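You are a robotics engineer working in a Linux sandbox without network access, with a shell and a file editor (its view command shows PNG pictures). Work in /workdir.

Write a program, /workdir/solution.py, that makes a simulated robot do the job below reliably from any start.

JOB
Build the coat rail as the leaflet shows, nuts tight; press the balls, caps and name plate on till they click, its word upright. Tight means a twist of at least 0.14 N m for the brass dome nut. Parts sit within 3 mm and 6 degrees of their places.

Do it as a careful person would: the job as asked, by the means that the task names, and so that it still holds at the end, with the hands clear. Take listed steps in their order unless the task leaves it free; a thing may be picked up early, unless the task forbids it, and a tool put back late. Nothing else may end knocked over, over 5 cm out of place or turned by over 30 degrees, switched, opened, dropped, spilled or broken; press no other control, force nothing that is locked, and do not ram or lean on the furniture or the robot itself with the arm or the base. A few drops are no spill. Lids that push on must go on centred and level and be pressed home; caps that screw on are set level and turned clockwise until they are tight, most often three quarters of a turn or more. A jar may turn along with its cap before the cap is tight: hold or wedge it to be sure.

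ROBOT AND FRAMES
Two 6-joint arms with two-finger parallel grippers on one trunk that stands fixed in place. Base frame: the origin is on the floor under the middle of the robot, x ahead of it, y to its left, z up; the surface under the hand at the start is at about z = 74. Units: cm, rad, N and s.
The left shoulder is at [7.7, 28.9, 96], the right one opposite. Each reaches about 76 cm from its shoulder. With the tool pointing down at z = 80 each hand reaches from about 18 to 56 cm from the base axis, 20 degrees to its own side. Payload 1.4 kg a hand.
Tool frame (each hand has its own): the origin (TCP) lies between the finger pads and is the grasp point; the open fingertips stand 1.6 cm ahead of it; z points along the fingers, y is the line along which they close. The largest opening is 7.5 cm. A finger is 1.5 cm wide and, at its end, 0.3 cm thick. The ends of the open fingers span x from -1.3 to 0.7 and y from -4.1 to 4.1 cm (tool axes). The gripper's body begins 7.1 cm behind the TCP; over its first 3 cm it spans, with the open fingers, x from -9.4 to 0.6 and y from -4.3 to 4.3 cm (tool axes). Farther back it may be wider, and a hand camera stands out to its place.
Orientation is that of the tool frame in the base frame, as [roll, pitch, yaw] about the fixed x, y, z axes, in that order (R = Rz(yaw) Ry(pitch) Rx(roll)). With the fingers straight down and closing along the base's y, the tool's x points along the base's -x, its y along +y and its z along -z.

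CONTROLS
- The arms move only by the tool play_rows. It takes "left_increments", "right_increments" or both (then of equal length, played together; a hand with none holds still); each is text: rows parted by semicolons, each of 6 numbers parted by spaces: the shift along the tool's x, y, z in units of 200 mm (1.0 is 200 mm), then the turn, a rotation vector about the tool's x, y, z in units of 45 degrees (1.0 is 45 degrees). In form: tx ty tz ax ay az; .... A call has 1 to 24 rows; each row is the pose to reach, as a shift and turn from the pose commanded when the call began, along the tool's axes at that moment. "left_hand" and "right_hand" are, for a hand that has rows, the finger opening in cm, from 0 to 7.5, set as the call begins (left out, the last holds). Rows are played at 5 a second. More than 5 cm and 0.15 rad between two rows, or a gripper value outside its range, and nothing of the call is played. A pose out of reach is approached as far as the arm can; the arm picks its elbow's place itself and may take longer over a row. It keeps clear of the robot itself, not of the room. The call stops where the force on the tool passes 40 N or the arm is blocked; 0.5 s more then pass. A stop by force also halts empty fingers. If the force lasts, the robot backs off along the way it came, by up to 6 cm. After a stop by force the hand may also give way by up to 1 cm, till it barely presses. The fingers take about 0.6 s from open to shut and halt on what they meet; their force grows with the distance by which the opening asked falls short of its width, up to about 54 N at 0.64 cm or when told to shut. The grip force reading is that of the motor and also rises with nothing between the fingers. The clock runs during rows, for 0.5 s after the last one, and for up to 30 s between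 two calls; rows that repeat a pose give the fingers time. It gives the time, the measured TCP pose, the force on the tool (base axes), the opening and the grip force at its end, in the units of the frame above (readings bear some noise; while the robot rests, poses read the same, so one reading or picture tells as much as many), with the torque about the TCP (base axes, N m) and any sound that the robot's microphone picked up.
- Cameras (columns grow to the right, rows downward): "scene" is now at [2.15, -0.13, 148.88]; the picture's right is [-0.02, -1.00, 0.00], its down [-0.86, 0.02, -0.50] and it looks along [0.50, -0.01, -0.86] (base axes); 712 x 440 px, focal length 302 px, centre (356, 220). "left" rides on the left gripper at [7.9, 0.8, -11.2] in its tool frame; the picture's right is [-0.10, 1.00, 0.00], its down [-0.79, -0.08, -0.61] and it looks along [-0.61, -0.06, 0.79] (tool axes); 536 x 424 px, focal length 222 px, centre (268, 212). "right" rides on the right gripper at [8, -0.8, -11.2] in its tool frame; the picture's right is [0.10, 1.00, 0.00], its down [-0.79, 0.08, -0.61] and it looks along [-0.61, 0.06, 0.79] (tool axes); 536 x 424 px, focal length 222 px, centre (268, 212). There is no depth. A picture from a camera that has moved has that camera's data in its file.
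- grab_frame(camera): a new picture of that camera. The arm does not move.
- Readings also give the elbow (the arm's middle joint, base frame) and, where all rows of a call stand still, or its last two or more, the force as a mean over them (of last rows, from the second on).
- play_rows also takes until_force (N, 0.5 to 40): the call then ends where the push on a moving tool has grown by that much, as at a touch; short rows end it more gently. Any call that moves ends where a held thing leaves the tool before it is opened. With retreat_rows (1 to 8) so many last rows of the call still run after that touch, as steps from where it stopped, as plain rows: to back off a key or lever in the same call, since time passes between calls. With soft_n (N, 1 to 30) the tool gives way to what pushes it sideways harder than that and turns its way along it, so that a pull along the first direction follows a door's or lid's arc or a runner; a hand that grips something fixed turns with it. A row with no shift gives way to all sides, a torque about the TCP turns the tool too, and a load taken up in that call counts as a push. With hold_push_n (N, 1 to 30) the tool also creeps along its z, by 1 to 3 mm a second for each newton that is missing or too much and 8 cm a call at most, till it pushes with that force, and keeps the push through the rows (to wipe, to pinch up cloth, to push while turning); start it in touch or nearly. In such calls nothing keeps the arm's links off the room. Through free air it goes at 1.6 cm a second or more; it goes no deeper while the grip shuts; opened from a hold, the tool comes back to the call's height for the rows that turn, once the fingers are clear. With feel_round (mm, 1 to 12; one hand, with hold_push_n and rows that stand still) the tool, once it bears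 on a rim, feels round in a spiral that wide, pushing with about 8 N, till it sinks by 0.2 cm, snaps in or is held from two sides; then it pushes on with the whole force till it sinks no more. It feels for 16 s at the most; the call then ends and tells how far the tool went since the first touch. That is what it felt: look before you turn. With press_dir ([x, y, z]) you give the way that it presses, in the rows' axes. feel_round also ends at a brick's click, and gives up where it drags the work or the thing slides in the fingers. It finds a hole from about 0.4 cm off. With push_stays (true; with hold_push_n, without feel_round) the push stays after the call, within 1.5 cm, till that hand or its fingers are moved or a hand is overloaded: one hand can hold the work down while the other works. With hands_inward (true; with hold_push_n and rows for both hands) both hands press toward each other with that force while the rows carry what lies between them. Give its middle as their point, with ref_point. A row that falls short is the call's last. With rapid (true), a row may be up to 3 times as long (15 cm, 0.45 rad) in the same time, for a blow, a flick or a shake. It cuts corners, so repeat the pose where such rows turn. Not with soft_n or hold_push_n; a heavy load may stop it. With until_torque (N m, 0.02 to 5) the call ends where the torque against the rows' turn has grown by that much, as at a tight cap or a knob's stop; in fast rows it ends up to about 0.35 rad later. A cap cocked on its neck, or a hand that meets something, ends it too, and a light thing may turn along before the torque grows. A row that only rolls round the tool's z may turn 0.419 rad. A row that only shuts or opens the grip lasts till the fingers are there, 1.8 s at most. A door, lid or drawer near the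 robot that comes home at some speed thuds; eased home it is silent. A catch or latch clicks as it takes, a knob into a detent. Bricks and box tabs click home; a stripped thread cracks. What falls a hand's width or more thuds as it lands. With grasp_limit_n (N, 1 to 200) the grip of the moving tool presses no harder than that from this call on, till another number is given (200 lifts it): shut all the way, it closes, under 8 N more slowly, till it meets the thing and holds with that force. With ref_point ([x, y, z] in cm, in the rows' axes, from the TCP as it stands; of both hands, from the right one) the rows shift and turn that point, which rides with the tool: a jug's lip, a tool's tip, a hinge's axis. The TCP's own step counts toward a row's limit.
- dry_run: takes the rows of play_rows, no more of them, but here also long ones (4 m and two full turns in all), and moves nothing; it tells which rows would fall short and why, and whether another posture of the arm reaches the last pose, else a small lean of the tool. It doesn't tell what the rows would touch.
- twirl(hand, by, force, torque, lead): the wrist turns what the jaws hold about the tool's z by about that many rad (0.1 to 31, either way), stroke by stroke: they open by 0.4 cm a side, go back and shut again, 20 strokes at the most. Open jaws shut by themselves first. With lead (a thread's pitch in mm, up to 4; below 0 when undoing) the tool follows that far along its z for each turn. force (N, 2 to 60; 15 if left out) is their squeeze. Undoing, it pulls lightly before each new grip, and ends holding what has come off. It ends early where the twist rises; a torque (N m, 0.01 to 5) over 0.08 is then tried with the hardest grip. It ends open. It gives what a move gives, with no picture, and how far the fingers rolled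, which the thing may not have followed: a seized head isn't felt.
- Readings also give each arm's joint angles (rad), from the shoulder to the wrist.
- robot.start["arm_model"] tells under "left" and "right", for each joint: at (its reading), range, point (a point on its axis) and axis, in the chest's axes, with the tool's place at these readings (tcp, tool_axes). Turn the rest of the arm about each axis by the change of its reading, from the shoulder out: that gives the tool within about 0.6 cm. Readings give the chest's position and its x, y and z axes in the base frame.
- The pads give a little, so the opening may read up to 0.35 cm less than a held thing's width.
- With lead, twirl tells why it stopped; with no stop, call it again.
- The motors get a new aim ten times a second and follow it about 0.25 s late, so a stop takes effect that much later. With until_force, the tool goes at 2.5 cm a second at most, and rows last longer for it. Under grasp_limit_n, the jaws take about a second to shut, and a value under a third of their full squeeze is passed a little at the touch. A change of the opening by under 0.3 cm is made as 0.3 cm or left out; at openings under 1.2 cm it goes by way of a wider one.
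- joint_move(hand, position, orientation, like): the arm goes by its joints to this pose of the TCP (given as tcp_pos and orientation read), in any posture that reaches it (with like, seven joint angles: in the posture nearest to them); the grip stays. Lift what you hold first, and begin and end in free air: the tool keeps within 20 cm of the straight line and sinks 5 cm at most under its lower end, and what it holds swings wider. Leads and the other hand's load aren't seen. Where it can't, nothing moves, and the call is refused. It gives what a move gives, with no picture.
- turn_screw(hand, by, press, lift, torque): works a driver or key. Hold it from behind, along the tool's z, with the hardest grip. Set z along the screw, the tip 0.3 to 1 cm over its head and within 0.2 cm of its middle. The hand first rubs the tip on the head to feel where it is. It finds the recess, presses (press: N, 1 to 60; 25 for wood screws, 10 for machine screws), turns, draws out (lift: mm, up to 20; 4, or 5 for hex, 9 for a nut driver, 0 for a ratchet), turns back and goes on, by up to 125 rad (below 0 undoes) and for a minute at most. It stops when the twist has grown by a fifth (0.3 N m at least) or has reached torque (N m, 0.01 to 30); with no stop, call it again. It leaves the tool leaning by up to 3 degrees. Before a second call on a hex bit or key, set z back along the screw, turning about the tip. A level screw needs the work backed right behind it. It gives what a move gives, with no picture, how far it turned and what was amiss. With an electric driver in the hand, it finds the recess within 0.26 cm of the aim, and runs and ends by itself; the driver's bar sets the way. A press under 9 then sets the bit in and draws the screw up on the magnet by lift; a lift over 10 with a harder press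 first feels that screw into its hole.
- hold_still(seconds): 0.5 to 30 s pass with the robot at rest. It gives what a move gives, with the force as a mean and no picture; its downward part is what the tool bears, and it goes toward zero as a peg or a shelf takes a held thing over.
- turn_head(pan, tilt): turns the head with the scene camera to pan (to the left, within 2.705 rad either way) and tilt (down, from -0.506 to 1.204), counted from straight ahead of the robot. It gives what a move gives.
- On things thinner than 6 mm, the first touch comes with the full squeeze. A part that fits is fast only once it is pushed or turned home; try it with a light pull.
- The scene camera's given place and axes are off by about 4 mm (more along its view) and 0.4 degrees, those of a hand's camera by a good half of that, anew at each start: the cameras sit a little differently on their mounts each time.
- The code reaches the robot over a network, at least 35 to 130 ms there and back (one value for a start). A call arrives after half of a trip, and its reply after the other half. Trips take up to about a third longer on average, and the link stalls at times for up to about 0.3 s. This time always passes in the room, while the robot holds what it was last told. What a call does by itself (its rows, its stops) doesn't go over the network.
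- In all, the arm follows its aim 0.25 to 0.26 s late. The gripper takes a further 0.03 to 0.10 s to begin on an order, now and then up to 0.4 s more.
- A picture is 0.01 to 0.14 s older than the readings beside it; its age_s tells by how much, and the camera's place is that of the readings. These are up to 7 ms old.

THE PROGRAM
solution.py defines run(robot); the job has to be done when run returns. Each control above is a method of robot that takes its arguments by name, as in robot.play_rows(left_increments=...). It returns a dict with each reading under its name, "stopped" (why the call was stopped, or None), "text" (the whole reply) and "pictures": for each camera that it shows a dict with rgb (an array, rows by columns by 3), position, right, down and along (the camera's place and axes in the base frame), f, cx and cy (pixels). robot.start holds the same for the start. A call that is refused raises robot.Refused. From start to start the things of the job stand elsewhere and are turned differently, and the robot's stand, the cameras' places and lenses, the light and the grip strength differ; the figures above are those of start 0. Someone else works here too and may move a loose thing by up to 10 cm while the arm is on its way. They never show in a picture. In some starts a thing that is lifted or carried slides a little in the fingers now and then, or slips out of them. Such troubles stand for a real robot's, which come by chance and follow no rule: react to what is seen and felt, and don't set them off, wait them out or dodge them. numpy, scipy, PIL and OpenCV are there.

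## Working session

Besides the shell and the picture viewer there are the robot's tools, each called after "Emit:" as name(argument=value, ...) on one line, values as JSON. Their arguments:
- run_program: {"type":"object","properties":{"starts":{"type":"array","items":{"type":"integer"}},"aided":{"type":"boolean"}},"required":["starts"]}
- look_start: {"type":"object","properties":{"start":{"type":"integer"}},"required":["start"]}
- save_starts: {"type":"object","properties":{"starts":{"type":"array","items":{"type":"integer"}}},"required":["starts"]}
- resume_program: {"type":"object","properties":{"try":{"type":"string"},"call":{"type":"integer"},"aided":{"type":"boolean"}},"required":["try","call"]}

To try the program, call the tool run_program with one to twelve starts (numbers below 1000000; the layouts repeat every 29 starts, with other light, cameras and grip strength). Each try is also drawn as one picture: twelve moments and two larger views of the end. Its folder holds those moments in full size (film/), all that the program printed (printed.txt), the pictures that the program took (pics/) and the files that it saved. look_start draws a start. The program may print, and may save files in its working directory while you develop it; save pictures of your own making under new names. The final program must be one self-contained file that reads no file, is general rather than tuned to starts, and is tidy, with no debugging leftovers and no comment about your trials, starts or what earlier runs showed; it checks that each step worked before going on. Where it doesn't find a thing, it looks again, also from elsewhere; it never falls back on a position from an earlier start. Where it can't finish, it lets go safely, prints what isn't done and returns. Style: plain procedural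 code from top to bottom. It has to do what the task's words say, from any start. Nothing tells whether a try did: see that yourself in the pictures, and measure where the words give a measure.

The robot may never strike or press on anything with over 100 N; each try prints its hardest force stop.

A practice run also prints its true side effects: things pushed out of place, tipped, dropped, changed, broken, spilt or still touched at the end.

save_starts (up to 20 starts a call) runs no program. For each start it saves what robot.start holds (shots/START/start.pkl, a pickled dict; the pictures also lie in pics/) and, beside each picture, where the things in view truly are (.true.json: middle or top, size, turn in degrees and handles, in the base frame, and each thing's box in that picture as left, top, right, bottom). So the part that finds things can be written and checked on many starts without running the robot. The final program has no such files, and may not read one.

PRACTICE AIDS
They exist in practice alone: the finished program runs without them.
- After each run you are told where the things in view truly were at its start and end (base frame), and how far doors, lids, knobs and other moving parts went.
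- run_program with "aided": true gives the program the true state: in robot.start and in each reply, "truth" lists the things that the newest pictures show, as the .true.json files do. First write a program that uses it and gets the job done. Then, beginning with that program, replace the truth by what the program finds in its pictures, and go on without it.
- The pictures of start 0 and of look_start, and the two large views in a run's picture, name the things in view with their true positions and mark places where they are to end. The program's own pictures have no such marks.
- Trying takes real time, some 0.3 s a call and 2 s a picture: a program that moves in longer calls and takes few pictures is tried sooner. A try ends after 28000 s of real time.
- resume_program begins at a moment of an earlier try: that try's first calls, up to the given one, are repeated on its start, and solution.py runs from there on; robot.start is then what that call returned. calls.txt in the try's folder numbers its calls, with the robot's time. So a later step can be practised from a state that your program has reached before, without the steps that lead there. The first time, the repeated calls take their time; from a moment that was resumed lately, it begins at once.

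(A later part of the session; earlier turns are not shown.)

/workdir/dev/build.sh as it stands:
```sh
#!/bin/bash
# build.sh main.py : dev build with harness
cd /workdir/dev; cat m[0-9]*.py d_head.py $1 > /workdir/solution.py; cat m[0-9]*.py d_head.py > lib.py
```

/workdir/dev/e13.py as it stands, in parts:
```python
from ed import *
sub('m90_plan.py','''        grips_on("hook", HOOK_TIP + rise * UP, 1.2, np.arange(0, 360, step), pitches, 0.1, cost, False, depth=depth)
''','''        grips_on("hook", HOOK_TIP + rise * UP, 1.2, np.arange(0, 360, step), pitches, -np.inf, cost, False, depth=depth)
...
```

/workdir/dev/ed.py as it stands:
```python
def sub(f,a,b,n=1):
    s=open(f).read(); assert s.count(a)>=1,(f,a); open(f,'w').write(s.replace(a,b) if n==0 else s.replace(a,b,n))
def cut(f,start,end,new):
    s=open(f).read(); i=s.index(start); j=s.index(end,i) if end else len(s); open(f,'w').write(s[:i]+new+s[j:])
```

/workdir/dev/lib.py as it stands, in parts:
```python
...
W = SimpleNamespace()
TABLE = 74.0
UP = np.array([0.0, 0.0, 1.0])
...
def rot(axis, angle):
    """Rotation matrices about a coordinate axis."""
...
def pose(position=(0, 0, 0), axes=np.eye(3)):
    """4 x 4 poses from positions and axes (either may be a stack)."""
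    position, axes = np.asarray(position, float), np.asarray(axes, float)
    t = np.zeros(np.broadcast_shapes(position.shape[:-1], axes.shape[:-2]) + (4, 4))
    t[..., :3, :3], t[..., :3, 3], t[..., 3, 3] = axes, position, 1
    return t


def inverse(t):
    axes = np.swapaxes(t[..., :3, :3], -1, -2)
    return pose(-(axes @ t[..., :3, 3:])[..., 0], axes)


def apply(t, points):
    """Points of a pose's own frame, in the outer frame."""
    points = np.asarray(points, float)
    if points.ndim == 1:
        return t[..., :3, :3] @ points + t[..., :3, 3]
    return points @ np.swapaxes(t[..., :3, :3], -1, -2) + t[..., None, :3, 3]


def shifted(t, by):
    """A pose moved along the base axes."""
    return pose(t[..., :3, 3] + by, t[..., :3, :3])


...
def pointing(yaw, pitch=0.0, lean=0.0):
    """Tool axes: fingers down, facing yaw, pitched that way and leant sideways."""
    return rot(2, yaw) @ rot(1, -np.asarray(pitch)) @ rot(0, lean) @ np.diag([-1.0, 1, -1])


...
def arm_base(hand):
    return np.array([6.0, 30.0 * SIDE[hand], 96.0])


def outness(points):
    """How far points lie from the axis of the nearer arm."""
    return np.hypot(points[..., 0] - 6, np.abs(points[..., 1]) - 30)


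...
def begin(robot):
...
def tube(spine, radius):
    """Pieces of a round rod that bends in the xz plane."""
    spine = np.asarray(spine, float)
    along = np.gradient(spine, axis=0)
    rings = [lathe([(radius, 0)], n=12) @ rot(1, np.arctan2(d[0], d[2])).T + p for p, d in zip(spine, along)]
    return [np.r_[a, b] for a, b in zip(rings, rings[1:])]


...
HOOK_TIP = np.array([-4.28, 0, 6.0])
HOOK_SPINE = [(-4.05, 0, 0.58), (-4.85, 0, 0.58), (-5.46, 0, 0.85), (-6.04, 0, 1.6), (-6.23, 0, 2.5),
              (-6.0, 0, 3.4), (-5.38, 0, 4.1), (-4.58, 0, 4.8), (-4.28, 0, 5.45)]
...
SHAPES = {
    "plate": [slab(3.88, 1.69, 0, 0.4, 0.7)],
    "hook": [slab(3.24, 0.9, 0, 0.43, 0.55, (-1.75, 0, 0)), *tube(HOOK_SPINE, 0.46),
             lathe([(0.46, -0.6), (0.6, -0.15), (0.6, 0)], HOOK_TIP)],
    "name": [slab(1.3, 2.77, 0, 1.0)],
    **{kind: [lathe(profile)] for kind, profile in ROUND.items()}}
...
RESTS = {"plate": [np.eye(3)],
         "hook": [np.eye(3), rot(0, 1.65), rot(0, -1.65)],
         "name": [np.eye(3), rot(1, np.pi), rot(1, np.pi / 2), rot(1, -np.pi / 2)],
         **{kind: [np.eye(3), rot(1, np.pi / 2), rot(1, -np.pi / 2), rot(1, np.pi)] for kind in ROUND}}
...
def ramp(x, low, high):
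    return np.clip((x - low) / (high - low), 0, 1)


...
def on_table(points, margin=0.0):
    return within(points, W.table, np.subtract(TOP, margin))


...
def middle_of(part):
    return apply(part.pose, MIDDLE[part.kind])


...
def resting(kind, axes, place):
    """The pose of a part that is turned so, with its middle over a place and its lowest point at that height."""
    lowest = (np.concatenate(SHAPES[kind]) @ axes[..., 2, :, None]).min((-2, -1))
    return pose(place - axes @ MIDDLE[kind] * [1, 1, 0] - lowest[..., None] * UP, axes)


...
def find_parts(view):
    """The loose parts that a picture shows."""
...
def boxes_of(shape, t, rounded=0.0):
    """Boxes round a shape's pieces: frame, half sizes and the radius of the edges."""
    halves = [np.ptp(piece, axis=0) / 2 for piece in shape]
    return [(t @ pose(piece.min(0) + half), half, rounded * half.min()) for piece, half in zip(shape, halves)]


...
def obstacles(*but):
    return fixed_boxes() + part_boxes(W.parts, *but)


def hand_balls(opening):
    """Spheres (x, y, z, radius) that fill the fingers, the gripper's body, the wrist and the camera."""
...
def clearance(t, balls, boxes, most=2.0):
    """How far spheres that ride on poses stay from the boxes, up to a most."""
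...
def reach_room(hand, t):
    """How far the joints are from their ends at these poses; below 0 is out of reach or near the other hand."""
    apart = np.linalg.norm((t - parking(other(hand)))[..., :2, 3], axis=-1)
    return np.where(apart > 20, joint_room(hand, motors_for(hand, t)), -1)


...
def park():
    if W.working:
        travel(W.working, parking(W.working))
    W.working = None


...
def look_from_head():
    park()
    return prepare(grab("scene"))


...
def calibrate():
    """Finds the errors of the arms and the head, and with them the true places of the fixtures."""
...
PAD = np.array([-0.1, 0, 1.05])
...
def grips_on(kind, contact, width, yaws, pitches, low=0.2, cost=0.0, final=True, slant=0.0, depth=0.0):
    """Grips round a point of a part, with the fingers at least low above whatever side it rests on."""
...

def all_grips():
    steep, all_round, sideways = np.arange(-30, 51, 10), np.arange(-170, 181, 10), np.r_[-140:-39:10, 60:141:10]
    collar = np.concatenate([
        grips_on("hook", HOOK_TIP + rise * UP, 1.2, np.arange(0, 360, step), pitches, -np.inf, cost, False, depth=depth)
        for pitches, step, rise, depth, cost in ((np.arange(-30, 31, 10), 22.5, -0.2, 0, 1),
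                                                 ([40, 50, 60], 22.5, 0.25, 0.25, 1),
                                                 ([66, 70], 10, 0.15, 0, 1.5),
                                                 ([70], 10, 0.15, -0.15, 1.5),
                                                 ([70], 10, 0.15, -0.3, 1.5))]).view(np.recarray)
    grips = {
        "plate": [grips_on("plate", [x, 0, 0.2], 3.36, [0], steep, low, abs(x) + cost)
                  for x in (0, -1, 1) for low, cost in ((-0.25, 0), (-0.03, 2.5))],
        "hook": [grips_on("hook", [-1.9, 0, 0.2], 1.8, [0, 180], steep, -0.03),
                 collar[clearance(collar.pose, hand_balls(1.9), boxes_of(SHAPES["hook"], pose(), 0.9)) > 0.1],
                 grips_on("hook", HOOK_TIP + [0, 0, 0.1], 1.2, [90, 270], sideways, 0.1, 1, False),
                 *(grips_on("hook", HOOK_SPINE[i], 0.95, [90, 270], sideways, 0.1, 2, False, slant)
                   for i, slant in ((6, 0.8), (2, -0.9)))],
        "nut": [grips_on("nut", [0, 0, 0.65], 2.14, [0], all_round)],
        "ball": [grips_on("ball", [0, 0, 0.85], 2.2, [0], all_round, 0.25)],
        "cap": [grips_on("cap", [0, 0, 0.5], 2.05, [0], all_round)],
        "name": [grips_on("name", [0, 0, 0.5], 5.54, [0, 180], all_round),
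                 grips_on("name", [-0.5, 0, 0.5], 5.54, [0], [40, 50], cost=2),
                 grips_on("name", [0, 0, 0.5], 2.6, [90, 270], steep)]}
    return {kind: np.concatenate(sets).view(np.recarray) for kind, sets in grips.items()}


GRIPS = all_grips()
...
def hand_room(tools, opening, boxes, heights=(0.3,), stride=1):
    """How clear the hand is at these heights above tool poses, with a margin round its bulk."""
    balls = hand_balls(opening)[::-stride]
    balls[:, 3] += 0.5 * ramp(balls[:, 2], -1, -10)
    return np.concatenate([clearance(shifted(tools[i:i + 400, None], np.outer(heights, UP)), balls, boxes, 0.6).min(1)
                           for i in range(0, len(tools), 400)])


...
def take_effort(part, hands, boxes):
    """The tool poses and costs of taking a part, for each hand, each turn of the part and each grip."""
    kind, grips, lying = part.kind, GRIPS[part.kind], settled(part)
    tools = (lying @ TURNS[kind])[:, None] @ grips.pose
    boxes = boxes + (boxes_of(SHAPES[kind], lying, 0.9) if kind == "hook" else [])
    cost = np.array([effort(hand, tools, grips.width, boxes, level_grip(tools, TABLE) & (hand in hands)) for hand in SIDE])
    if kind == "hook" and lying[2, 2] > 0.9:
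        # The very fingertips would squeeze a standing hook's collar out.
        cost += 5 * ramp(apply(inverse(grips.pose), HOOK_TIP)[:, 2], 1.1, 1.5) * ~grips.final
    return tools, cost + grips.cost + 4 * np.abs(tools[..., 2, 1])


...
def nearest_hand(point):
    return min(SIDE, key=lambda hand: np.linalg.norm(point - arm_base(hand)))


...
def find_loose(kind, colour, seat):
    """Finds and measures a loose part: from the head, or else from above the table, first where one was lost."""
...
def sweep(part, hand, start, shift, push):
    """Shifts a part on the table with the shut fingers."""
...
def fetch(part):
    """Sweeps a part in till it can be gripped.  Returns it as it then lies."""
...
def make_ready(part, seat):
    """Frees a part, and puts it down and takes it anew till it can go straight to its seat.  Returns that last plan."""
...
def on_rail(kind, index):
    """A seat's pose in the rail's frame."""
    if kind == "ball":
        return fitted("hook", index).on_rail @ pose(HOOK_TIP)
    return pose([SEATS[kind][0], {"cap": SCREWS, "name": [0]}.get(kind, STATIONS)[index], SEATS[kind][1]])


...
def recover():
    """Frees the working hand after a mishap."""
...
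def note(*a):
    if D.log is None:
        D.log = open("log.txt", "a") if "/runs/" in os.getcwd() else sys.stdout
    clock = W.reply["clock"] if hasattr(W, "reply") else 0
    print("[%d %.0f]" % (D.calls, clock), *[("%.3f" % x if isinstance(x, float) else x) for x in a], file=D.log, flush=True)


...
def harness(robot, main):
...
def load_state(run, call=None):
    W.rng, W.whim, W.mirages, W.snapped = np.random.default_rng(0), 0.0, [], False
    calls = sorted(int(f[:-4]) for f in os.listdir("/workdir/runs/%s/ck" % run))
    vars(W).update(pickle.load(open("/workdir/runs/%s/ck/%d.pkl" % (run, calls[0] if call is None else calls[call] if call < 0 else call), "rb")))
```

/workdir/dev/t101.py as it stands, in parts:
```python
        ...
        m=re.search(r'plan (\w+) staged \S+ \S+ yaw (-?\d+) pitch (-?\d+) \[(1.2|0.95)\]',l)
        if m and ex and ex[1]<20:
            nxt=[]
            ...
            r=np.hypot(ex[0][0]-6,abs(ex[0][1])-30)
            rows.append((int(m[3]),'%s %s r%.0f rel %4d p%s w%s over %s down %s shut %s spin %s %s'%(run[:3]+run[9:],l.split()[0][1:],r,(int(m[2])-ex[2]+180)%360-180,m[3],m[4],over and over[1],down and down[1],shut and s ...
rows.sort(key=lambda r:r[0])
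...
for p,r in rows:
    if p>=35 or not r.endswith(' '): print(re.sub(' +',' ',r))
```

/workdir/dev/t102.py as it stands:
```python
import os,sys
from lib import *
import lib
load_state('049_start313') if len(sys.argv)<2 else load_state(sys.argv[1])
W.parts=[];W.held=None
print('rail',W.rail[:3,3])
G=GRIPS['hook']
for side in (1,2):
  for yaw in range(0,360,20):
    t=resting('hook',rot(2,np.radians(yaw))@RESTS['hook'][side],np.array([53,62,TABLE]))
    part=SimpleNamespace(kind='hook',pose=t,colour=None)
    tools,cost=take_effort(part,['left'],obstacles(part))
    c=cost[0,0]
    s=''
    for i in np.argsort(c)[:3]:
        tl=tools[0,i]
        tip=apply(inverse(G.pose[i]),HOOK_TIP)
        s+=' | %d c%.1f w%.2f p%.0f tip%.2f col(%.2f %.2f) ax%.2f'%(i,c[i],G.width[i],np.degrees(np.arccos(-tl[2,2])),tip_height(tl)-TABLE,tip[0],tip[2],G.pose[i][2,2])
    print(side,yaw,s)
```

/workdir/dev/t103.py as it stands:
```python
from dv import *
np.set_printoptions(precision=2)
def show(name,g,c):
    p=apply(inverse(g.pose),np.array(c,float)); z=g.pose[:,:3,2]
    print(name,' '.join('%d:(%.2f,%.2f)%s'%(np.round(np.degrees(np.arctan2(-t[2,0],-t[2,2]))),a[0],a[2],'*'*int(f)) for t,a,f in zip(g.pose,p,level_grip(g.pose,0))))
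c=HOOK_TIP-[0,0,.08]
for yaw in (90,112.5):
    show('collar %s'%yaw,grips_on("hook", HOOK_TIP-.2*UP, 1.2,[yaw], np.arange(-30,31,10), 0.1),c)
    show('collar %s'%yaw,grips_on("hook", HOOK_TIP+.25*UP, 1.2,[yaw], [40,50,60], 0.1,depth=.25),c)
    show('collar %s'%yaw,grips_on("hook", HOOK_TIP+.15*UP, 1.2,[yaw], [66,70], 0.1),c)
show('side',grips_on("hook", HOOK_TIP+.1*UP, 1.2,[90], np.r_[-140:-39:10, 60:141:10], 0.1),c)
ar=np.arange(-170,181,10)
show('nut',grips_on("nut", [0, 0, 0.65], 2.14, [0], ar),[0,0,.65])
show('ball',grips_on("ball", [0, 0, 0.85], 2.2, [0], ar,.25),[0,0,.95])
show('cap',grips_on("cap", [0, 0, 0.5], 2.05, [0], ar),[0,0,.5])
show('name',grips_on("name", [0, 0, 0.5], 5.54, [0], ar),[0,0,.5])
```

```bash
cd /workdir/dev; sed -e 's/ex\[1\]<20/ex[1]>=20/' -e "s/^low=.*//; s/^print(len(low).*//; s/if p>=35 or not r.endswith(' '):/if 1:/" -e "s/ex\[2\]+180)%360-180/ex[2]+180)%360-180/" t101.py > t103.py; sed -i "s/'%s %s r%.0f rel/'%s %s tilt'+str(ex[1])+' r%.0f rel/; s/rows.append((int(m\[3\]),'%s %s tilt'+str(ex\[1\])+' r%.0f rel %4d p%s w%s over %s down %s shut %s spin %s %s'%/rows.append((int(m[3]),('%s %s tilt'+str(ex[1])+' r%.0f rel %4d p%s w%s over %s down %s shut %s spin %s %s')%/" t103.py; python t103.py | cut -c1-190; cd /workdir/runs/051_start603; python - <<'E'
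import glob,cv2,numpy as np,os
allsc=sorted([os.path.basename(f)[:-4] for f in glob.glob('pics/*_scene.png')],key=lambda s:int(s.split('_')[0]))
names=[n for n in allsc if 250<=int(n.split('_')[0])<=569][-8:]
print(names)
ims=[]
for n in names:
    im=cv2.imread('pics/%s.png'%n)[100:280,120:360]
    im=cv2.resize(im,None,fx=1.4,fy=1.4)
    cv2.putText(im,n,(5,15),0,0.5,(0,255,255),1)
    ims.append(im)
while len(ims)%4: ims.append(ims[0]*0)
cv2.imwrite('/workdir/v/a.png',np.vstack([np.hstack(ims[i:i+4]) for i in range(0,len(ims),4)]))
E
```

```text
03728 481 tilt95 r31 rel 90 p-35 w1.2 over [ 0.055 -0.151 -0.04 ] down [-0.035 0.03 -0.063] shut 1.120 spin [-0.001 0.063 -0.002] 
038125 1596 tilt95 r44 rel -90 p-35 w1.2 over [-0.017 0.137 -0.031] down [-0. 0.021 -0.02 ] shut 1.110 spin [-0.007 0.055 -0.054] the arm was stopped on its way 
039125 522 tilt95 r46 rel -90 p-35 w1.2 over [-0.134 0.032 0.015] down [-0. -0.056 -0.026] shut 1.110 spin [-0.01 0.056 -0.045] 
043202 478 tilt95 r35 rel 90 p-35 w1.2 over [-0.016 0.057 -0.025] down [ 0.037 -0.022 -0.043] shut 1.120 spin [0.001 0.07 0.005] 
048560 726 tilt93 r45 rel -90 p-33 w1.2 over [-0.028 0.15 -0.007] down [ 0.047 -0.003 0.04 ] shut 1.110 spin [-0.004 0.063 0.013] the hook has slipped 
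0379 499 tilt95 r40 rel -90 p-25 w1.2 over [ 0.118 -0.122 -0.055] down [-0.092 -0.002 -0.041] shut 1.120 spin [-0.004 0.047 -0.043] 
038154 478 tilt95 r43 rel -90 p-25 w1.2 over [ 0.063 -0.056 -0.014] down [-0.028 0.03 -0.009] shut 1.120 spin [ 0.004 0.066 -0.02 ] 
048517 487 tilt95 r39 rel 90 p-25 w1.2 over [-0.134 0.137 0.001] down [0.005 0.064 0.068] shut 1.120 spin [-0.003 0.068 0.032] 
048575 390 tilt95 r35 rel 90 p-25 w1.2 over [-0.03 0.026 -0.001] down [-0.014 -0.01 0.019] shut 1.100 spin [0.003 0.063 0.115] 
049299 582 tilt95 r44 rel -90 p-25 w1.2 over [ 0.023 -0.102 0.009] down [-0.055 0.012 0.007] shut 1.110 spin [-0.001 0.063 -0.111] 
049328 498 tilt95 r46 rel -90 p-25 w1.2 over [ 0.079 -0.116 0.039] down [0.067 0.042 0.004] shut 1.090 spin [-0.001 0.125 -0.032] 
050531 512 tilt95 r45 rel -90 p-25 w1.2 over [-0.049 -0.071 -0.007] down [-0.054 0.059 -0.052] shut 1.110 spin [-0.009 0.042 -0.093] 
038125 1573 tilt93 r45 rel -90 p-23 w1.2 over [ 0.008 0.057 -0.023] down [-0.014 -0.019 0.097] shut 1.120 spin [-0.005 -0.02 0.007] the hook has slipped 
03728 459 tilt95 r44 rel 90 p5 w1.2 over [ 0.065 -0.11 -0.046] down [ 0.005 0.055 -0.024] shut 1.120 spin [-0.014 0.005 0.003] 
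043202 456 tilt95 r44 rel 90 p5 w1.2 over [-0.034 0.182 -0.02 ] down [ 0.001 -0.048 0.035] shut 1.120 spin [-0.014 0.001 -0.003] 
0379 477 tilt95 r38 rel 90 p25 w1.2 over [ 0.03 -0.093 -0.061] down [-0.001 -0.016 0.01 ] shut 1.100 spin [ 0.002 -0.024 -0.001] 
048517 660 tilt95 r39 rel -90 p25 w1.2 over [ 0.097 -0.002 -0.021] down [ 0.028 -0.021 0.03 ] shut 1.120 spin [ 0.001 -0.025 -0.005] 
038125 1646 tilt95 r41 rel -90 p35 w1.2 over [0.01 0.093 0.019] down [ 0.008 -0.003 -0.024] shut 1.110 spin [ 0.003 -0.023 0.047] 
048225 426 tilt95 r55 rel 90 p35 w1.2 over [ 0.035 -0.134 -0.019] down [-0.019 -0.081 -0.004] shut 1.100 spin [-0.005 0.032 0.058] the arm was stopped on its way 
048225 555 tilt95 r49 rel 90 p35 w1.2 over [ 0.128 -0.107 -0.12 ] down [0.017 0.02 0.002] shut 1.100 spin [-0.006 -0.058 -0.014] 
048500 639 tilt95 r40 rel -90 p35 w1.2 over [-0.12 0.06 -0.103] down [-0.047 -0.046 -0.028] shut 1.120 spin [ 0.003 -0.041 0.001] the hook has slipped 
048517 463 tilt95 r43 rel 90 p35 w1.2 over [-0.272 0.367 -0.005] down [0.008 0.019 0.015] shut 1.120 spin [-0.008 0.018 0.012] the arm was stopped on its way 
039125 500 tilt95 r58 rel -142 p37 w0.95 over [0.081 0.021 0.033] down [-0.023 -0.024 0.068] shut 1.240 spin [0.021 0.021 0.062] 
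048560 549 tilt95 r58 rel -142 p37 w0.95 over [ 0.039 -0.237 -0.012] down [-0.025 -0.009 0.021] shut 1.250 spin None the fingers missed a hook 
048560 571 tilt95 r58 rel -142 p37 w0.95 over [ 0.015 0.023 -0.032] down [ 0.071 -0.011 0.069] shut 1.250 spin None the fingers missed a hook 
048560 782 tilt92 r54 rel -90 p42 w1.2 over [-0.042 0.017 -0.056] down [-0.08 0.027 -0.023] shut 1.110 spin [-0. 0.019 0.021] 
038125 1551 tilt95 r59 rel 135 p43 w0.95 over [-0.036 0.314 -0.07 ] down [0.042 0.002 0.014] shut 0.870 spin [-0.021 -0.028 -0.015] 
048560 704 tilt95 r58 rel 136 p43 w0.95 over [-0.064 0.233 -0.094] down [0.056 0.016 0.075] shut 0.850 spin [ 0.015 -0.07 0.002] 
038125 1622 tilt95 r42 rel -90 p45 w1.2 over [ 0.032 0.146 -0.08 ] down [-0.006 -0.007 -0.011] shut 1.110 spin [-0.006 -0.032 0.017] the arm was stopped on its way 
038141 499 tilt95 r60 rel -90 p45 w1.2 over [ 0.093 -0.05 0.026] down [-0.022 0.002 0.056] shut 1.100 spin [-0. -0.025 -0.008] 
048500 661 tilt95 r39 rel -90 p45 w1.2 over [ 0.036 0.071 -0.054] down [-0.03 -0.005 0.055] shut 1.120 spin [-0.003 -0.029 0.008] 
049299 561 tilt95 r64 rel -90 p45 w1.2 over [-0.171 -0.237 0.197] down [0.038 0.058 0.056] shut 1.110 spin [-0.044 0.025 -0.094] 
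049300 591 tilt95 r57 rel 90 p45 w1.2 over [ 0.053 -0.056 -0.06 ] down [-0.003 -0.012 0.064] shut 1.110 spin [ 0.001 -0.033 0.004] 
049310 454 tilt95 r57 rel -90 p45 w1.2 over [-0.031 0.149 -0.045] down [0.206 0.055 0.084] shut 1.120 spin [-0.007 -0.023 0.01 ] 
049328 476 tilt95 r60 rel -90 p45 w1.2 over [ 0.001 -0.226 -0.035] down [-0.057 0.015 0.08 ] shut 1.090 spin [-0.006 0.028 -0.094] 
050531 490 tilt95 r61 rel -90 p45 w1.2 over [-0.029 -0.007 0.036] down [-0.02 -0.021 0.061] shut 1.110 spin [-0.012 0.021 -0.077] 
['297_scene', '367_scene', '421_scene', '473_scene', '500_scene', '513_scene', '526_scene', '569_scene']
```

View /workdir/v/a.png

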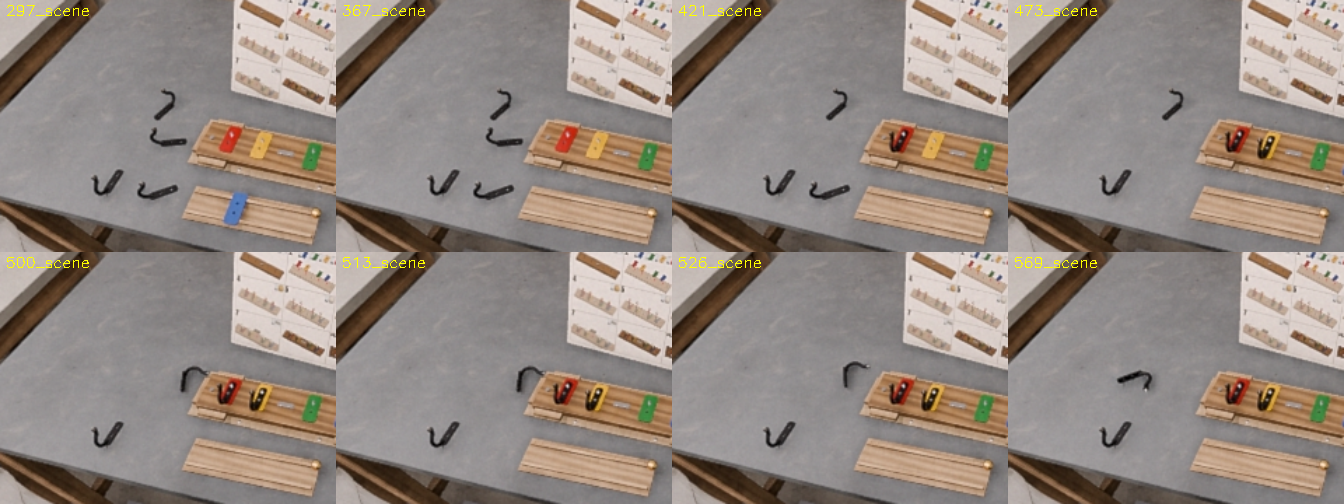

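```bash
cd /workdir/dev; cat > e14.py <<'E'
from ed import *
sub('m90_plan.py','''                 grips_on("hook", HOOK_TIP + [0, 0, 0.1], 1.2, [90, 270], sideways, 0.1, 1, False),
''','''                 grips_on("hook", HOOK_TIP - 0.08 * UP, 1.2, [90, 270], sideways[abs(sideways) <= 90], 0, 1, False, depth=0.2),
                 grips_on("hook", HOOK_TIP + 0.1 * UP, 1.2, [90, 270], sideways[abs(sideways) > 90], 0.03, 1, False),
''')
E
python e14.py; cat > x14.py <<'E'


def knock(part):
    hand = nearest_hand(middle_of(part))
    collar = apply(part.pose, HOOK_TIP - 0.3 * UP)
    outward = np.arctan2(*(collar - arm_base(hand))[1::-1])
    boxes = obstacles(part)
    for sign in W.rng.permutation([1, -1]):
        d = sign * part.pose[:3, 1]
        for pitch in (0.2, 0.4, 0.6, 0.8):
            start = pose(collar - 2.6 * d, pointing(outward, pitch)) @ pose(-PAD)
            path = shifted(start, np.outer([0, 3, 6], d))
            if reach_room(hand, path).min() > 0.05 and hand_room(path, 0, boxes).min() > 0.4 and on_table(collar + 8 * d, 4) \
                    and clearance(pose((collar + 5 * d) * [1, 1, 0] + 75 * UP), np.zeros((1, 4)), boxes[1:], 9) > 3.5:
                sweep(part, hand, start, 5 * d, 0)
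                return True
    return False


def test(robot):
    begin(robot)
    calibrate()
    seat = W.rail @ on_rail("hook", 0)
    for round in range(9):
        if W.reply["clock"] > 900:
            break
        W.whim, W.mirages, W.lost = 0.4 * (round % 2), [], W.rail[:3, 3]
        try:
            hooks = [p for p in find_parts(look_from_head()) if p.kind == "hook" and p.score > 0.4 and outness(middle_of(p)) < 64]
            lying = [p for p in hooks if p.pose[2, 2] < 0.5]
            spot = middle_of(lying[0] if lying else hooks[W.rng.integers(len(hooks))])
            part = find_loose("hook", None, spot)
            if part.pose[2, 2] > 0.5:
                if not knock(part):
                    note("no knock")
                    continue
                part = find_loose("hook", None, middle_of(part))
            note("ROUND", round, "tilt %.0f" % np.degrees(np.arccos(min(part.pose[2, 2], 1))))
            make_ready(fetch(part), seat)
            note("READY")
        except W.mishaps as trouble:
            note("TROUBLE", trouble)
            recover()
    park()


def run(robot):
    harness(robot, test)
E
./build.sh x14.py; sed -i "s/tip=apply(inverse(G.pose\[i\]),HOOK_TIP)/tip=apply(inverse(G.pose[i]),HOOK_TIP-0.08*UP)/; s/for side in (1,2):/for side in (1,):/" t102.py; OMP_NUM_THREADS=1 python t102.py; python - <<'E'
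from lib import *
G=GRIPS['hook']
for i in range(len(G)):
    if G.width[i]==1.2 and abs(G.pose[i][0,1])>0.99 and G.pose[i][0,1]>0 and i>295:
        print(i, np.round(np.degrees(np.arctan2(G.pose[i][1,2],-G.pose[i][2,2]))), apply(inverse(G.pose[i]),HOOK_TIP-0.08*UP), 'own clearance closed %.2f'%clearance(G.pose[i:i+1], hand_balls(1.2), boxes_of(tube(HOOK_SPINE[:-1],0.46), pose(), 0.9))[0])
E
cat m93_run.py | sed -n '/^def run_job/,$p' | head -30
```

```text
rail [49.153 24.984 76.738]
1 0  | 300 c12.1 w1.20 p35 tip0.00 col(0.16 1.23) ax-0.50 | 392 c13.5 w0.95 p43 tip0.10 col(1.63 -0.35) ax-0.40 | 369 c14.8 w0.95 p27 tip0.10 col(-1.79 2.26) ax0.35
1 20  | 392 c13.5 w0.95 p43 tip0.10 col(1.63 -0.35) ax-0.40 | 369 c14.4 w0.95 p27 tip0.10 col(-1.79 2.26) ax0.35 | 286 c14.5 w1.20 p26 tip0.03 col(0.12 1.43) ax-0.34
1 40  | 369 c14.4 w0.95 p27 tip0.10 col(-1.79 2.26) ax0.35 | 373 c14.8 w0.95 p47 tip0.10 col(-1.20 2.84) ax0.53 | 371 c14.8 w0.95 p37 tip0.10 col(-1.51 2.59) ax0.45
1 60  | 333 c1.5 w1.20 p45 tip0.03 col(0.30 1.19) ax0.77 | 331 c2.0 w1.20 p35 tip0.03 col(0.24 1.22) ax0.64 | 369 c14.4 w0.95 p27 tip0.10 col(-1.79 2.26) ax0.35
1 80  | 331 c1.5 w1.20 p35 tip0.03 col(0.24 1.22) ax0.64 | 333 c1.5 w1.20 p45 tip0.03 col(0.30 1.19) ax0.77 | 369 c14.4 w0.95 p27 tip0.10 col(-1.79 2.26) ax0.35
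1 100  | 333 c1.5 w1.20 p45 tip0.03 col(0.30 1.19) ax0.77 | 331 c1.5 w1.20 p35 tip0.03 col(0.24 1.22) ax0.64 | 329 c3.5 w1.20 p25 tip0.03 col(0.18 1.21) ax0.50
1 120  | 331 c1.5 w1.20 p35 tip0.03 col(0.24 1.22) ax0.64 | 333 c1.5 w1.20 p45 tip0.03 col(0.30 1.19) ax0.77 | 371 c14.8 w0.95 p37 tip0.10 col(-1.51 2.59) ax0.45
1 140  | 331 c1.5 w1.20 p35 tip0.03 col(0.24 1.22) ax0.64 | 333 c1.5 w1.20 p45 tip0.03 col(0.30 1.19) ax0.77 | 411 c15.5 w0.95 p37 tip0.10 col(-1.80 2.49) ax0.40
1 160  | 333 c1.5 w1.20 p45 tip0.03 col(0.30 1.19) ax0.77 | 331 c1.8 w1.20 p35 tip0.03 col(0.24 1.22) ax0.64 | 411 c15.5 w0.95 p37 tip0.10 col(-1.80 2.49) ax0.40
1 180  | 333 c1.9 w1.20 p45 tip0.03 col(0.30 1.19) ax0.77 | 411 c15.5 w0.95 p37 tip0.10 col(-1.80 2.49) ax0.40 | 409 c15.8 w0.95 p27 tip0.15 col(-2.03 2.16) ax0.31
1 200  | 411 c15.5 w0.95 p37 tip0.10 col(-1.80 2.49) ax0.40 | 409 c16.3 w0.95 p27 tip0.15 col(-2.03 2.16) ax0.31 | 413 c52.8 w0.95 p47 tip0.10 col(-1.49 2.79) ax0.48
1 220  | 352 c14.8 w0.95 p43 tip0.10 col(1.68 -0.05) ax-0.45 | 411 c15.6 w0.95 p37 tip0.10 col(-1.80 2.49) ax0.40 | 350 c17.8 w0.95 p33 tip0.10 col(1.82 0.23) ax-0.35
1 240  | 302 c3.6 w1.20 p45 tip0.00 col(0.24 1.20) ax-0.64 | 284 c4.1 w1.20 p26 tip0.03 col(0.12 1.43) ax-0.34 | 307 c14.2 w1.20 p35 tip0.00 col(-0.36 1.23) ax-0.50
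1 260  | 302 c1.5 w1.20 p45 tip0.00 col(0.24 1.20) ax-0.64 | 300 c12.1 w1.20 p35 tip0.00 col(0.16 1.23) ax-0.50 | 352 c14.8 w0.95 p43 tip0.10 col(1.68 -0.05) ax-0.45
1 280  | 302 c1.5 w1.20 p45 tip0.00 col(0.24 1.20) ax-0.64 | 300 c12.1 w1.20 p35 tip0.00 col(0.16 1.23) ax-0.50 | 352 c14.8 w0.95 p43 tip0.10 col(1.68 -0.05) ax-0.45
1 300  | 302 c1.5 w1.20 p45 tip0.00 col(0.24 1.20) ax-0.64 | 300 c12.1 w1.20 p35 tip0.00 col(0.16 1.23) ax-0.50 | 392 c13.7 w0.95 p43 tip0.10 col(1.63 -0.35) ax-0.40
1 320  | 302 c1.5 w1.20 p45 tip0.00 col(0.24 1.20) ax-0.64 | 300 c12.1 w1.20 p35 tip0.00 col(0.16 1.23) ax-0.50 | 392 c13.5 w0.95 p43 tip0.10 col(1.63 -0.35) ax-0.40
1 340  | 300 c12.1 w1.20 p35 tip0.00 col(0.16 1.23) ax-0.50 | 392 c13.5 w0.95 p43 tip0.10 col(1.63 -0.35) ax-0.40 | 390 c15.4 w0.95 p33 tip0.11 col(1.83 -0.06) ax-0.31
297 80.0 [-0.019  0.     1.162] own clearance closed -0.33
299 70.0 [0.07  0.    1.223] own clearance closed -0.33
301 60.0 [0.165 0.    1.235] own clearance closed -0.23
303 50.0 [0.245 0.    1.2  ] own clearance closed -0.05
305 40.0 [-0.1   0.    0.85] own clearance closed -0.29
307 -60.0 [-0.365  0.     1.235] own clearance closed -0.22
309 -70.0 [-0.27   0.     1.223] own clearance closed -0.24
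311 -80.0 [-0.181  0.     1.162] own clearance closed -0.12
313 -90.0 [-0.116  0.     1.056] own clearance closed -0.04
315 140.0 [-0.216  0.     0.912] own clearance closed -0.96
317 130.0 [-0.442  0.     1.221] own clearance closed -0.46
319 120.0 [-0.376  0.     1.213] own clearance closed -0.59
321 110.0 [-0.318  0.     1.165] own clearance closed -0.55
323 100.0 [-0.283  0.     1.082] own clearance closed -0.40
325 -100.0 [0.083 0.    1.082] own clearance closed 0.17
327 -110.0 [0.118 0.    1.165] own clearance closed 0.11
329 -120.0 [0.176 0.    1.213] own clearance closed 0.07
331 -130.0 [0.242 0.    1.221] own clearance closed 0.03
333 -140.0 [0.298 0.    1.19 ] own clearance closed -0.04
def run_job(robot):
    begin(robot)
    try:
        calibrate()
        checkpoint("calibrated")
        gather()
        for kind, index in STEPS:
            if kind not in NEEDS or fitted(NEEDS[kind], index):
                do_step(kind, index)
                checkpoint("done %s %d" % (kind, index))
    except W.mishaps as trouble:
        print("Stopped:", trouble)
    for _ in range(3):
        try:
            park()
        except W.mishaps:
            recover()
    undone = ["%s %d" % (kind, index + 1) for kind, index in STEPS if not fitted(kind, index)]
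    print("Not done: " + ", ".join(undone) if undone else "The coat rail is built.")
```

```bash
cd /workdir/dev; grep -n "^FINGER" -A3 m*.py; cat > t104.py <<'E'
from lib import *
sp=np.array(HOOK_SPINE); dense=np.concatenate([np.linspace(a,b,12) for a,b in zip(sp[:-1],sp[1:])])
# inner face outline of finger
xs,zs=np.meshgrid(np.linspace(-1.3,0.7,41),np.linspace(-1,1.6,53))
ok=xs>=np.interp(zs,[1.2,1.6],[-1.3,-0.9])-1e-6
face=np.stack([xs[ok],0*xs[ok],zs[ok]],-1)
def true_clear(g):
    P=np.concatenate([apply(g,face+[0,s*0.58,0]) for s in (1,-1)])
    return (np.linalg.norm(P[:,None]-dense,axis=-1).min()-0.46)
load_state('049_start313'); W.parts=[]; W.held=None
own=boxes_of(SHAPES['hook'],pose(),0.9)
for name,(off,low,depth) in dict(old=(0.1,0.1,0),A=(-0.08,0,0.2),A2=(0,0,0.15),B=(0.1,0,0.1),B0=(0.1,0,0),C=(0.15,-0.05,0.1),D=(0.1,-0.05,0)).items():
    s=name
    for p in (-40,-50,-60,-70,-80,-90,60,70,80,-100,-120,-130,-140):
        g=grips_on('hook',HOOK_TIP+off*UP,1.2,[90],[p],low,1,False,depth=depth).pose[0]
        c=apply(inverse(g),HOOK_TIP-0.08*UP)
        rest=[resting('hook',r,np.zeros(3)) for r in RESTS['hook'][1:]]
        r=min(rest,key=lambda r:(r@g)[2,2])
        room=hand_room((r@g)[None],1.9,boxes_of(SHAPES['hook'],r,0.9),(0.3,1.2,2.4))[0]
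        s+=' |%d b%.2f c%.2f r%.2f'%(p,1.6-c[2],true_clear(g),room)
    print(s)
E
OMP_NUM_THREADS=1 python t104.py
```

```text
m1b_shapes.py:28:FINGER = np.array([[1.6, -0.9, 0.2, 0.2], [1.2, -1.3, 0.27, 0.27], [0, -2.2, 0.5, 0.5], [-1.2, -3.2, 0.8, 0.9],
m1b_shapes.py-29-                   [-2.6, -4.5, 1.15, 1.5], [-3.8, -6.0, 1.5, 2.2], [-4.8, -8.0, 1.8, 2.8], [-5.5, -9.4, 2.0, 3.2],
m1b_shapes.py-30-                   [-7.0, -9.4, 2.0, 3.2]])
m1b_shapes.py:31:FINGER_EDGE = 0.7
m1b_shapes.py-32-
m1b_shapes.py-33-
m1b_shapes.py-34-def finger_shape(opening):
old |-40 b0.41 c0.01 r0.27 |-50 b0.10 c0.13 r0.37 |-60 b0.12 c0.05 r0.29 |-70 b0.18 c-0.05 r0.13 |-80 b0.28 c-0.11 r0.04 |-90 b0.43 c-0.20 r-0.13 |60 b0.12 c0.05 r0.31 |70 b0.18 c-0.05 r0.18 |80 b0.28 c-0.03 r0.12 |-100 b0.45 c-0.20 r-0.23 |-120 b0.32 c-0.23 r-0.31 |-130 b0.32 c-0.27 r-0.47 |-140 b0.69 c-0.45 r-0.77
A |-40 b0.75 c-0.21 r-0.03 |-50 b0.40 c-0.05 r0.17 |-60 b0.37 c-0.17 r0.06 |-70 b0.38 c-0.23 r-0.13 |-80 b0.44 c-0.31 r-0.21 |-90 b0.54 c-0.35 r-0.32 |60 b0.37 c-0.17 r0.04 |70 b0.38 c-0.21 r-0.09 |80 b0.44 c-0.11 r-0.12 |-100 b0.53 c-0.33 r-0.40 |-120 b0.37 c-0.33 r-0.40 |-130 b0.37 c-0.36 r-0.59 |-140 b0.75 c-0.44 r-0.90
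A2 |-40 b0.64 c-0.12 r0.06 |-50 b0.32 c0.00 r0.27 |-60 b0.30 c-0.10 r0.11 |-70 b0.34 c-0.16 r-0.06 |-80 b0.41 c-0.24 r-0.12 |-90 b0.54 c-0.28 r-0.28 |60 b0.30 c-0.10 r0.11 |70 b0.34 c-0.14 r-0.01 |80 b0.41 c-0.07 r-0.02 |-100 b0.54 c-0.28 r-0.33 |-120 b0.40 c-0.28 r-0.40 |-130 b0.40 c-0.33 r-0.55 |-140 b0.76 c-0.44 r-0.86
B |-40 b0.51 c-0.04 r0.17 |-50 b0.22 c0.06 r0.35 |-60 b0.23 c-0.03 r0.18 |-70 b0.29 c-0.09 r0.04 |-80 b0.39 c-0.16 r-0.01 |-90 b0.53 c-0.20 r-0.21 |60 b0.23 c-0.03 r0.20 |70 b0.29 c-0.08 r0.10 |80 b0.39 c-0.03 r0.09 |-100 b0.55 c-0.20 r-0.24 |-120 b0.43 c-0.23 r-0.39 |-130 b0.44 c-0.27 r-0.50 |-140 b0.79 c-0.45 r-0.83
B0 |-40 b0.41 c0.01 r0.27 |-50 b0.18 c0.09 r0.37 |-60 b0.20 c-0.01 r0.22 |-70 b0.27 c-0.07 r0.07 |-80 b0.38 c-0.15 r0.02 |-90 b0.53 c-0.20 r-0.20 |60 b0.20 c-0.01 r0.24 |70 b0.27 c-0.06 r0.13 |80 b0.38 c-0.02 r0.11 |-100 b0.55 c-0.21 r-0.25 |-120 b0.41 c-0.26 r-0.40 |-130 b0.40 c-0.32 r-0.54 |-140 b0.69 c-0.45 r-0.77
C |-40 b0.47 c-0.02 r0.20 |-50 b0.23 c0.06 r0.34 |-60 b0.24 c-0.03 r0.18 |-70 b0.31 c-0.07 r0.06 |-80 b0.42 c-0.15 r0.02 |-90 b0.58 c-0.17 r-0.19 |60 b0.24 c-0.03 r0.20 |70 b0.31 c-0.05 r0.12 |80 b0.42 c-0.00 r0.14 |-100 b0.60 c-0.17 r-0.19 |-120 b0.50 c-0.21 r-0.43 |-130 b0.51 c-0.27 r-0.51 |-140 b0.83 c-0.43 r-0.83
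D |-40 b0.41 c0.01 r0.27 |-50 b0.21 c0.06 r0.35 |-60 b0.24 c-0.03 r0.18 |-70 b0.31 c-0.08 r0.05 |-80 b0.43 c-0.17 r0.01 |-90 b0.55 c-0.20 r-0.21 |60 b0.24 c-0.03 r0.21 |70 b0.31 c-0.06 r0.12 |80 b0.43 c-0.01 r0.11 |-100 b0.58 c-0.21 r-0.25 |-120 b0.46 c-0.28 r-0.43 |-130 b0.44 c-0.34 r-0.57 |-140 b0.69 c-0.45 r-0.77
```

```bash
cd /workdir/dev; cat > t105.py <<'E'
import sys
from lib import *
load_state('049_start313'); W.parts=[];W.held=None
G=GRIPS['hook']; print(len(G))
for spot in ([40,50],[53,62],[50,72]):
  s=''
  for yaw in range(0,360,15):
    t=resting('hook',rot(2,np.radians(yaw))@RESTS['hook'][1],np.array([*spot,TABLE]))
    part=SimpleNamespace(kind='hook',pose=t,colour=None)
    tools,cost=take_effort(part,['left'],obstacles(part))
    i=cost[0,0].argmin(); c=cost[0,0,i]
    b=1.6-apply(inverse(G.pose[i]),HOOK_TIP-0.08*UP)[2]
    s+=' %s'%('%.0f/%.2f'%(c,b) if c<12 and G.width[i]>1 else '-' if c>=12 else 'neck')
  print(spot,s)
E
cat > e15.py <<'E'
from ed import *
cut('m90_plan.py','def all_grips():','    grips = {','''def collar_grips():
    """Grips on a hook's collar: from all round while it stands, and from its flanks while it lies."""
    standing = np.concatenate([
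        grips_on("hook", HOOK_TIP + rise * UP, 1.2, np.arange(0, 360, step), pitches, -np.inf, cost, False, depth=depth)
        for pitches, step, rise, depth, cost in ((np.arange(-30, 31, 10), 22.5, -0.2, 0, 1),
                                                 ([40, 50, 60], 22.5, 0.25, 0.25, 1),
                                                 ([66, 70], 10, 0.15, 0, 1.5),
                                                 ([70], 10, 0.15, -0.15, 1.5),
                                                 ([70], 10, 0.15, -0.3, 1.5))]).view(np.recarray)
    free = clearance(standing.pose, hand_balls(1.9), boxes_of(SHAPES["hook"], pose(), 0.9)) > 0.1
    lying = [grips_on("hook", HOOK_TIP + rise * UP, 1.2, [90, 270], pitches, low, 1, False, depth=depth)
             for pitches, rise, low, depth in (([-50], -0.08, 0, 0.2),
                                               ([-60, -50, -40, 60], 0.1, 0, 0.1),
                                               ([-70, 70, 80], 0.1, 0.1, 0),
                                               (np.arange(90, 141, 10), 0.1, 0.03, 0))]
    grips = np.concatenate([standing[free], *lying]).view(np.recarray)
    # The very fingertips would squeeze the collar out.
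    grips.cost += 5 * ramp(apply(inverse(grips.pose), HOOK_TIP - 0.08 * UP)[:, 2], 1.15, 1.5)
    return grips


def all_grips():
    steep, all_round, sideways = np.arange(-30, 51, 10), np.arange(-170, 181, 10), np.r_[-140:-39:10, 60:141:10]
''')
sub('m90_plan.py','''        "hook": [grips_on("hook", [-1.9, 0, 0.2], 1.8, [0, 180], steep, -0.03),
                 collar[clearance(collar.pose, hand_balls(1.9), boxes_of(SHAPES["hook"], pose(), 0.9)) > 0.1],
                 grips_on("hook", HOOK_TIP - 0.08 * UP, 1.2, [90, 270], sideways[abs(sideways) <= 90], 0, 1, False, depth=0.2),
                 grips_on("hook", HOOK_TIP + 0.1 * UP, 1.2, [90, 270], sideways[abs(sideways) > 90], 0.03, 1, False),
''','''        "hook": [grips_on("hook", [-1.9, 0, 0.2], 1.8, [0, 180], steep, -0.03), collar_grips(),
''')
sub('m90_plan.py','''    if kind == "hook" and lying[2, 2] > 0.9:
        # The very fingertips would squeeze a standing hook's collar out.
        cost += 5 * ramp(apply(inverse(grips.pose), HOOK_TIP)[:, 2], 1.1, 1.5) * ~grips.final
''','')
E
cat ed.py; cp lib.py /tmp/lib_e14.py; python e15.py; ./build.sh x14.py; sed -n 35,80p m90_plan.py; export OMP_NUM_THREADS=1; python t105.py; mkdir -p /tmp/old; cat final_051.py d_head.py > /tmp/old/lib.py; cp t105.py /tmp/old; (cd /tmp/old; python t105.py)
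```

```text
def sub(f,a,b,n=1):
    s=open(f).read(); assert s.count(a)>=1,(f,a); open(f,'w').write(s.replace(a,b) if n==0 else s.replace(a,b,n))
def cut(f,start,end,new):
    s=open(f).read(); i=s.index(start); j=s.index(end,i) if end else len(s); open(f,'w').write(s[:i]+new+s[j:])
    return grips


def collar_grips():
    """Grips on a hook's collar: from all round while it stands, and from its flanks while it lies."""
    standing = np.concatenate([
        grips_on("hook", HOOK_TIP + rise * UP, 1.2, np.arange(0, 360, step), pitches, -np.inf, cost, False, depth=depth)
        for pitches, step, rise, depth, cost in ((np.arange(-30, 31, 10), 22.5, -0.2, 0, 1),
                                                 ([40, 50, 60], 22.5, 0.25, 0.25, 1),
                                                 ([66, 70], 10, 0.15, 0, 1.5),
                                                 ([70], 10, 0.15, -0.15, 1.5),
                                                 ([70], 10, 0.15, -0.3, 1.5))]).view(np.recarray)
    free = clearance(standing.pose, hand_balls(1.9), boxes_of(SHAPES["hook"], pose(), 0.9)) > 0.1
    lying = [grips_on("hook", HOOK_TIP + rise * UP, 1.2, [90, 270], pitches, low, 1, False, depth=depth)
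             for pitches, rise, low, depth in (([-50], -0.08, 0, 0.2),
                                               ([-60, -50, -40, 60], 0.1, 0, 0.1),
                                               ([-70, 70, 80], 0.1, 0.1, 0),
                                               (np.arange(90, 141, 10), 0.1, 0.03, 0))]
    grips = np.concatenate([standing[free], *lying]).view(np.recarray)
    # The very fingertips would squeeze the collar out.
    grips.cost += 5 * ramp(apply(inverse(grips.pose), HOOK_TIP - 0.08 * UP)[:, 2], 1.15, 1.5)
    return grips


def all_grips():
    steep, all_round, sideways = np.arange(-30, 51, 10), np.arange(-170, 181, 10), np.r_[-140:-39:10, 60:141:10]
    grips = {
        "plate": [grips_on("plate", [x, 0, 0.2], 3.36, [0], steep, low, abs(x) + cost)
                  for x in (0, -1, 1) for low, cost in ((-0.25, 0), (-0.03, 2.5))],
        "hook": [grips_on("hook", [-1.9, 0, 0.2], 1.8, [0, 180], steep, -0.03), collar_grips(),
                 *(grips_on("hook", HOOK_SPINE[i], 0.95, [90, 270], sideways, 0.1, 2, False, slant)
                   for i, slant in ((6, 0.8), (2, -0.9)))],
        "nut": [grips_on("nut", [0, 0, 0.65], 2.14, [0], all_round)],
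        "ball": [grips_on("ball", [0, 0, 0.85], 2.2, [0], all_round, 0.25)],
        "cap": [grips_on("cap", [0, 0, 0.5], 2.05, [0], all_round)],
        "name": [grips_on("name", [0, 0, 0.5], 5.54, [0, 180], all_round),
                 grips_on("name", [-0.5, 0, 0.5], 5.54, [0], [40, 50], cost=2),
                 grips_on("name", [0, 0, 0.5], 2.6, [90, 270], steep)]}
    return {kind: np.concatenate(sets).view(np.recarray) for kind, sets in grips.items()}


GRIPS = all_grips()
CRAMPED = 8


def hand_room(tools, opening, boxes, heights=(0.3,), stride=1):
402
[40, 50]  2/0.40 2/0.50 2/0.44 3/0.41 - - - - 2/0.50 2/0.50 2/0.50 2/0.50 2/0.50 2/0.50 2/0.50 2/0.50 2/0.40 3/0.40 4/0.40 6/0.18 6/0.18 6/0.18 6/0.18 4/0.40
[53, 62]  5/0.23 5/0.28 9/0.17 - 2/0.41 2/0.41 2/0.41 2/0.41 2/0.41 2/0.41 2/0.41 2/0.41 2/0.41 - - - 4/0.40 2/0.40 2/0.40 2/0.40 2/0.40 2/0.40 5/0.23 5/0.23
[50, 72]  2/0.40 3/0.40 - - - - 2/0.41 2/0.41 2/0.41 2/0.41 2/0.41 2/0.41 - - - - - 9/0.17 2/0.40 2/0.40 2/0.40 2/0.40 2/0.40 2/0.40
414
[40, 50]  2/0.18 2/0.18 2/0.37 2/0.32 - - - - 2/0.43 2/0.43 2/0.43 2/0.43 2/0.43 2/0.28 1/0.12 1/0.12 1/0.12 2/0.18 2/0.18 2/0.18 2/0.18 2/0.18 2/0.18 2/0.18
[53, 62]  2/0.18 2/0.18 5/0.17 - 2/0.36 2/0.32 2/0.32 2/0.32 2/0.32 2/0.32 2/0.32 2/0.36 2/0.36 - - - 3/0.12 2/0.12 2/0.18 2/0.18 2/0.18 2/0.18 2/0.18 2/0.18
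[50, 72]  2/0.12 2/0.10 - - - - 2/0.36 2/0.36 2/0.36 2/0.36 2/0.36 2/0.36 - - - - - 5/0.17 2/0.10 2/0.12 2/0.12 2/0.12 2/0.12 2/0.12
```

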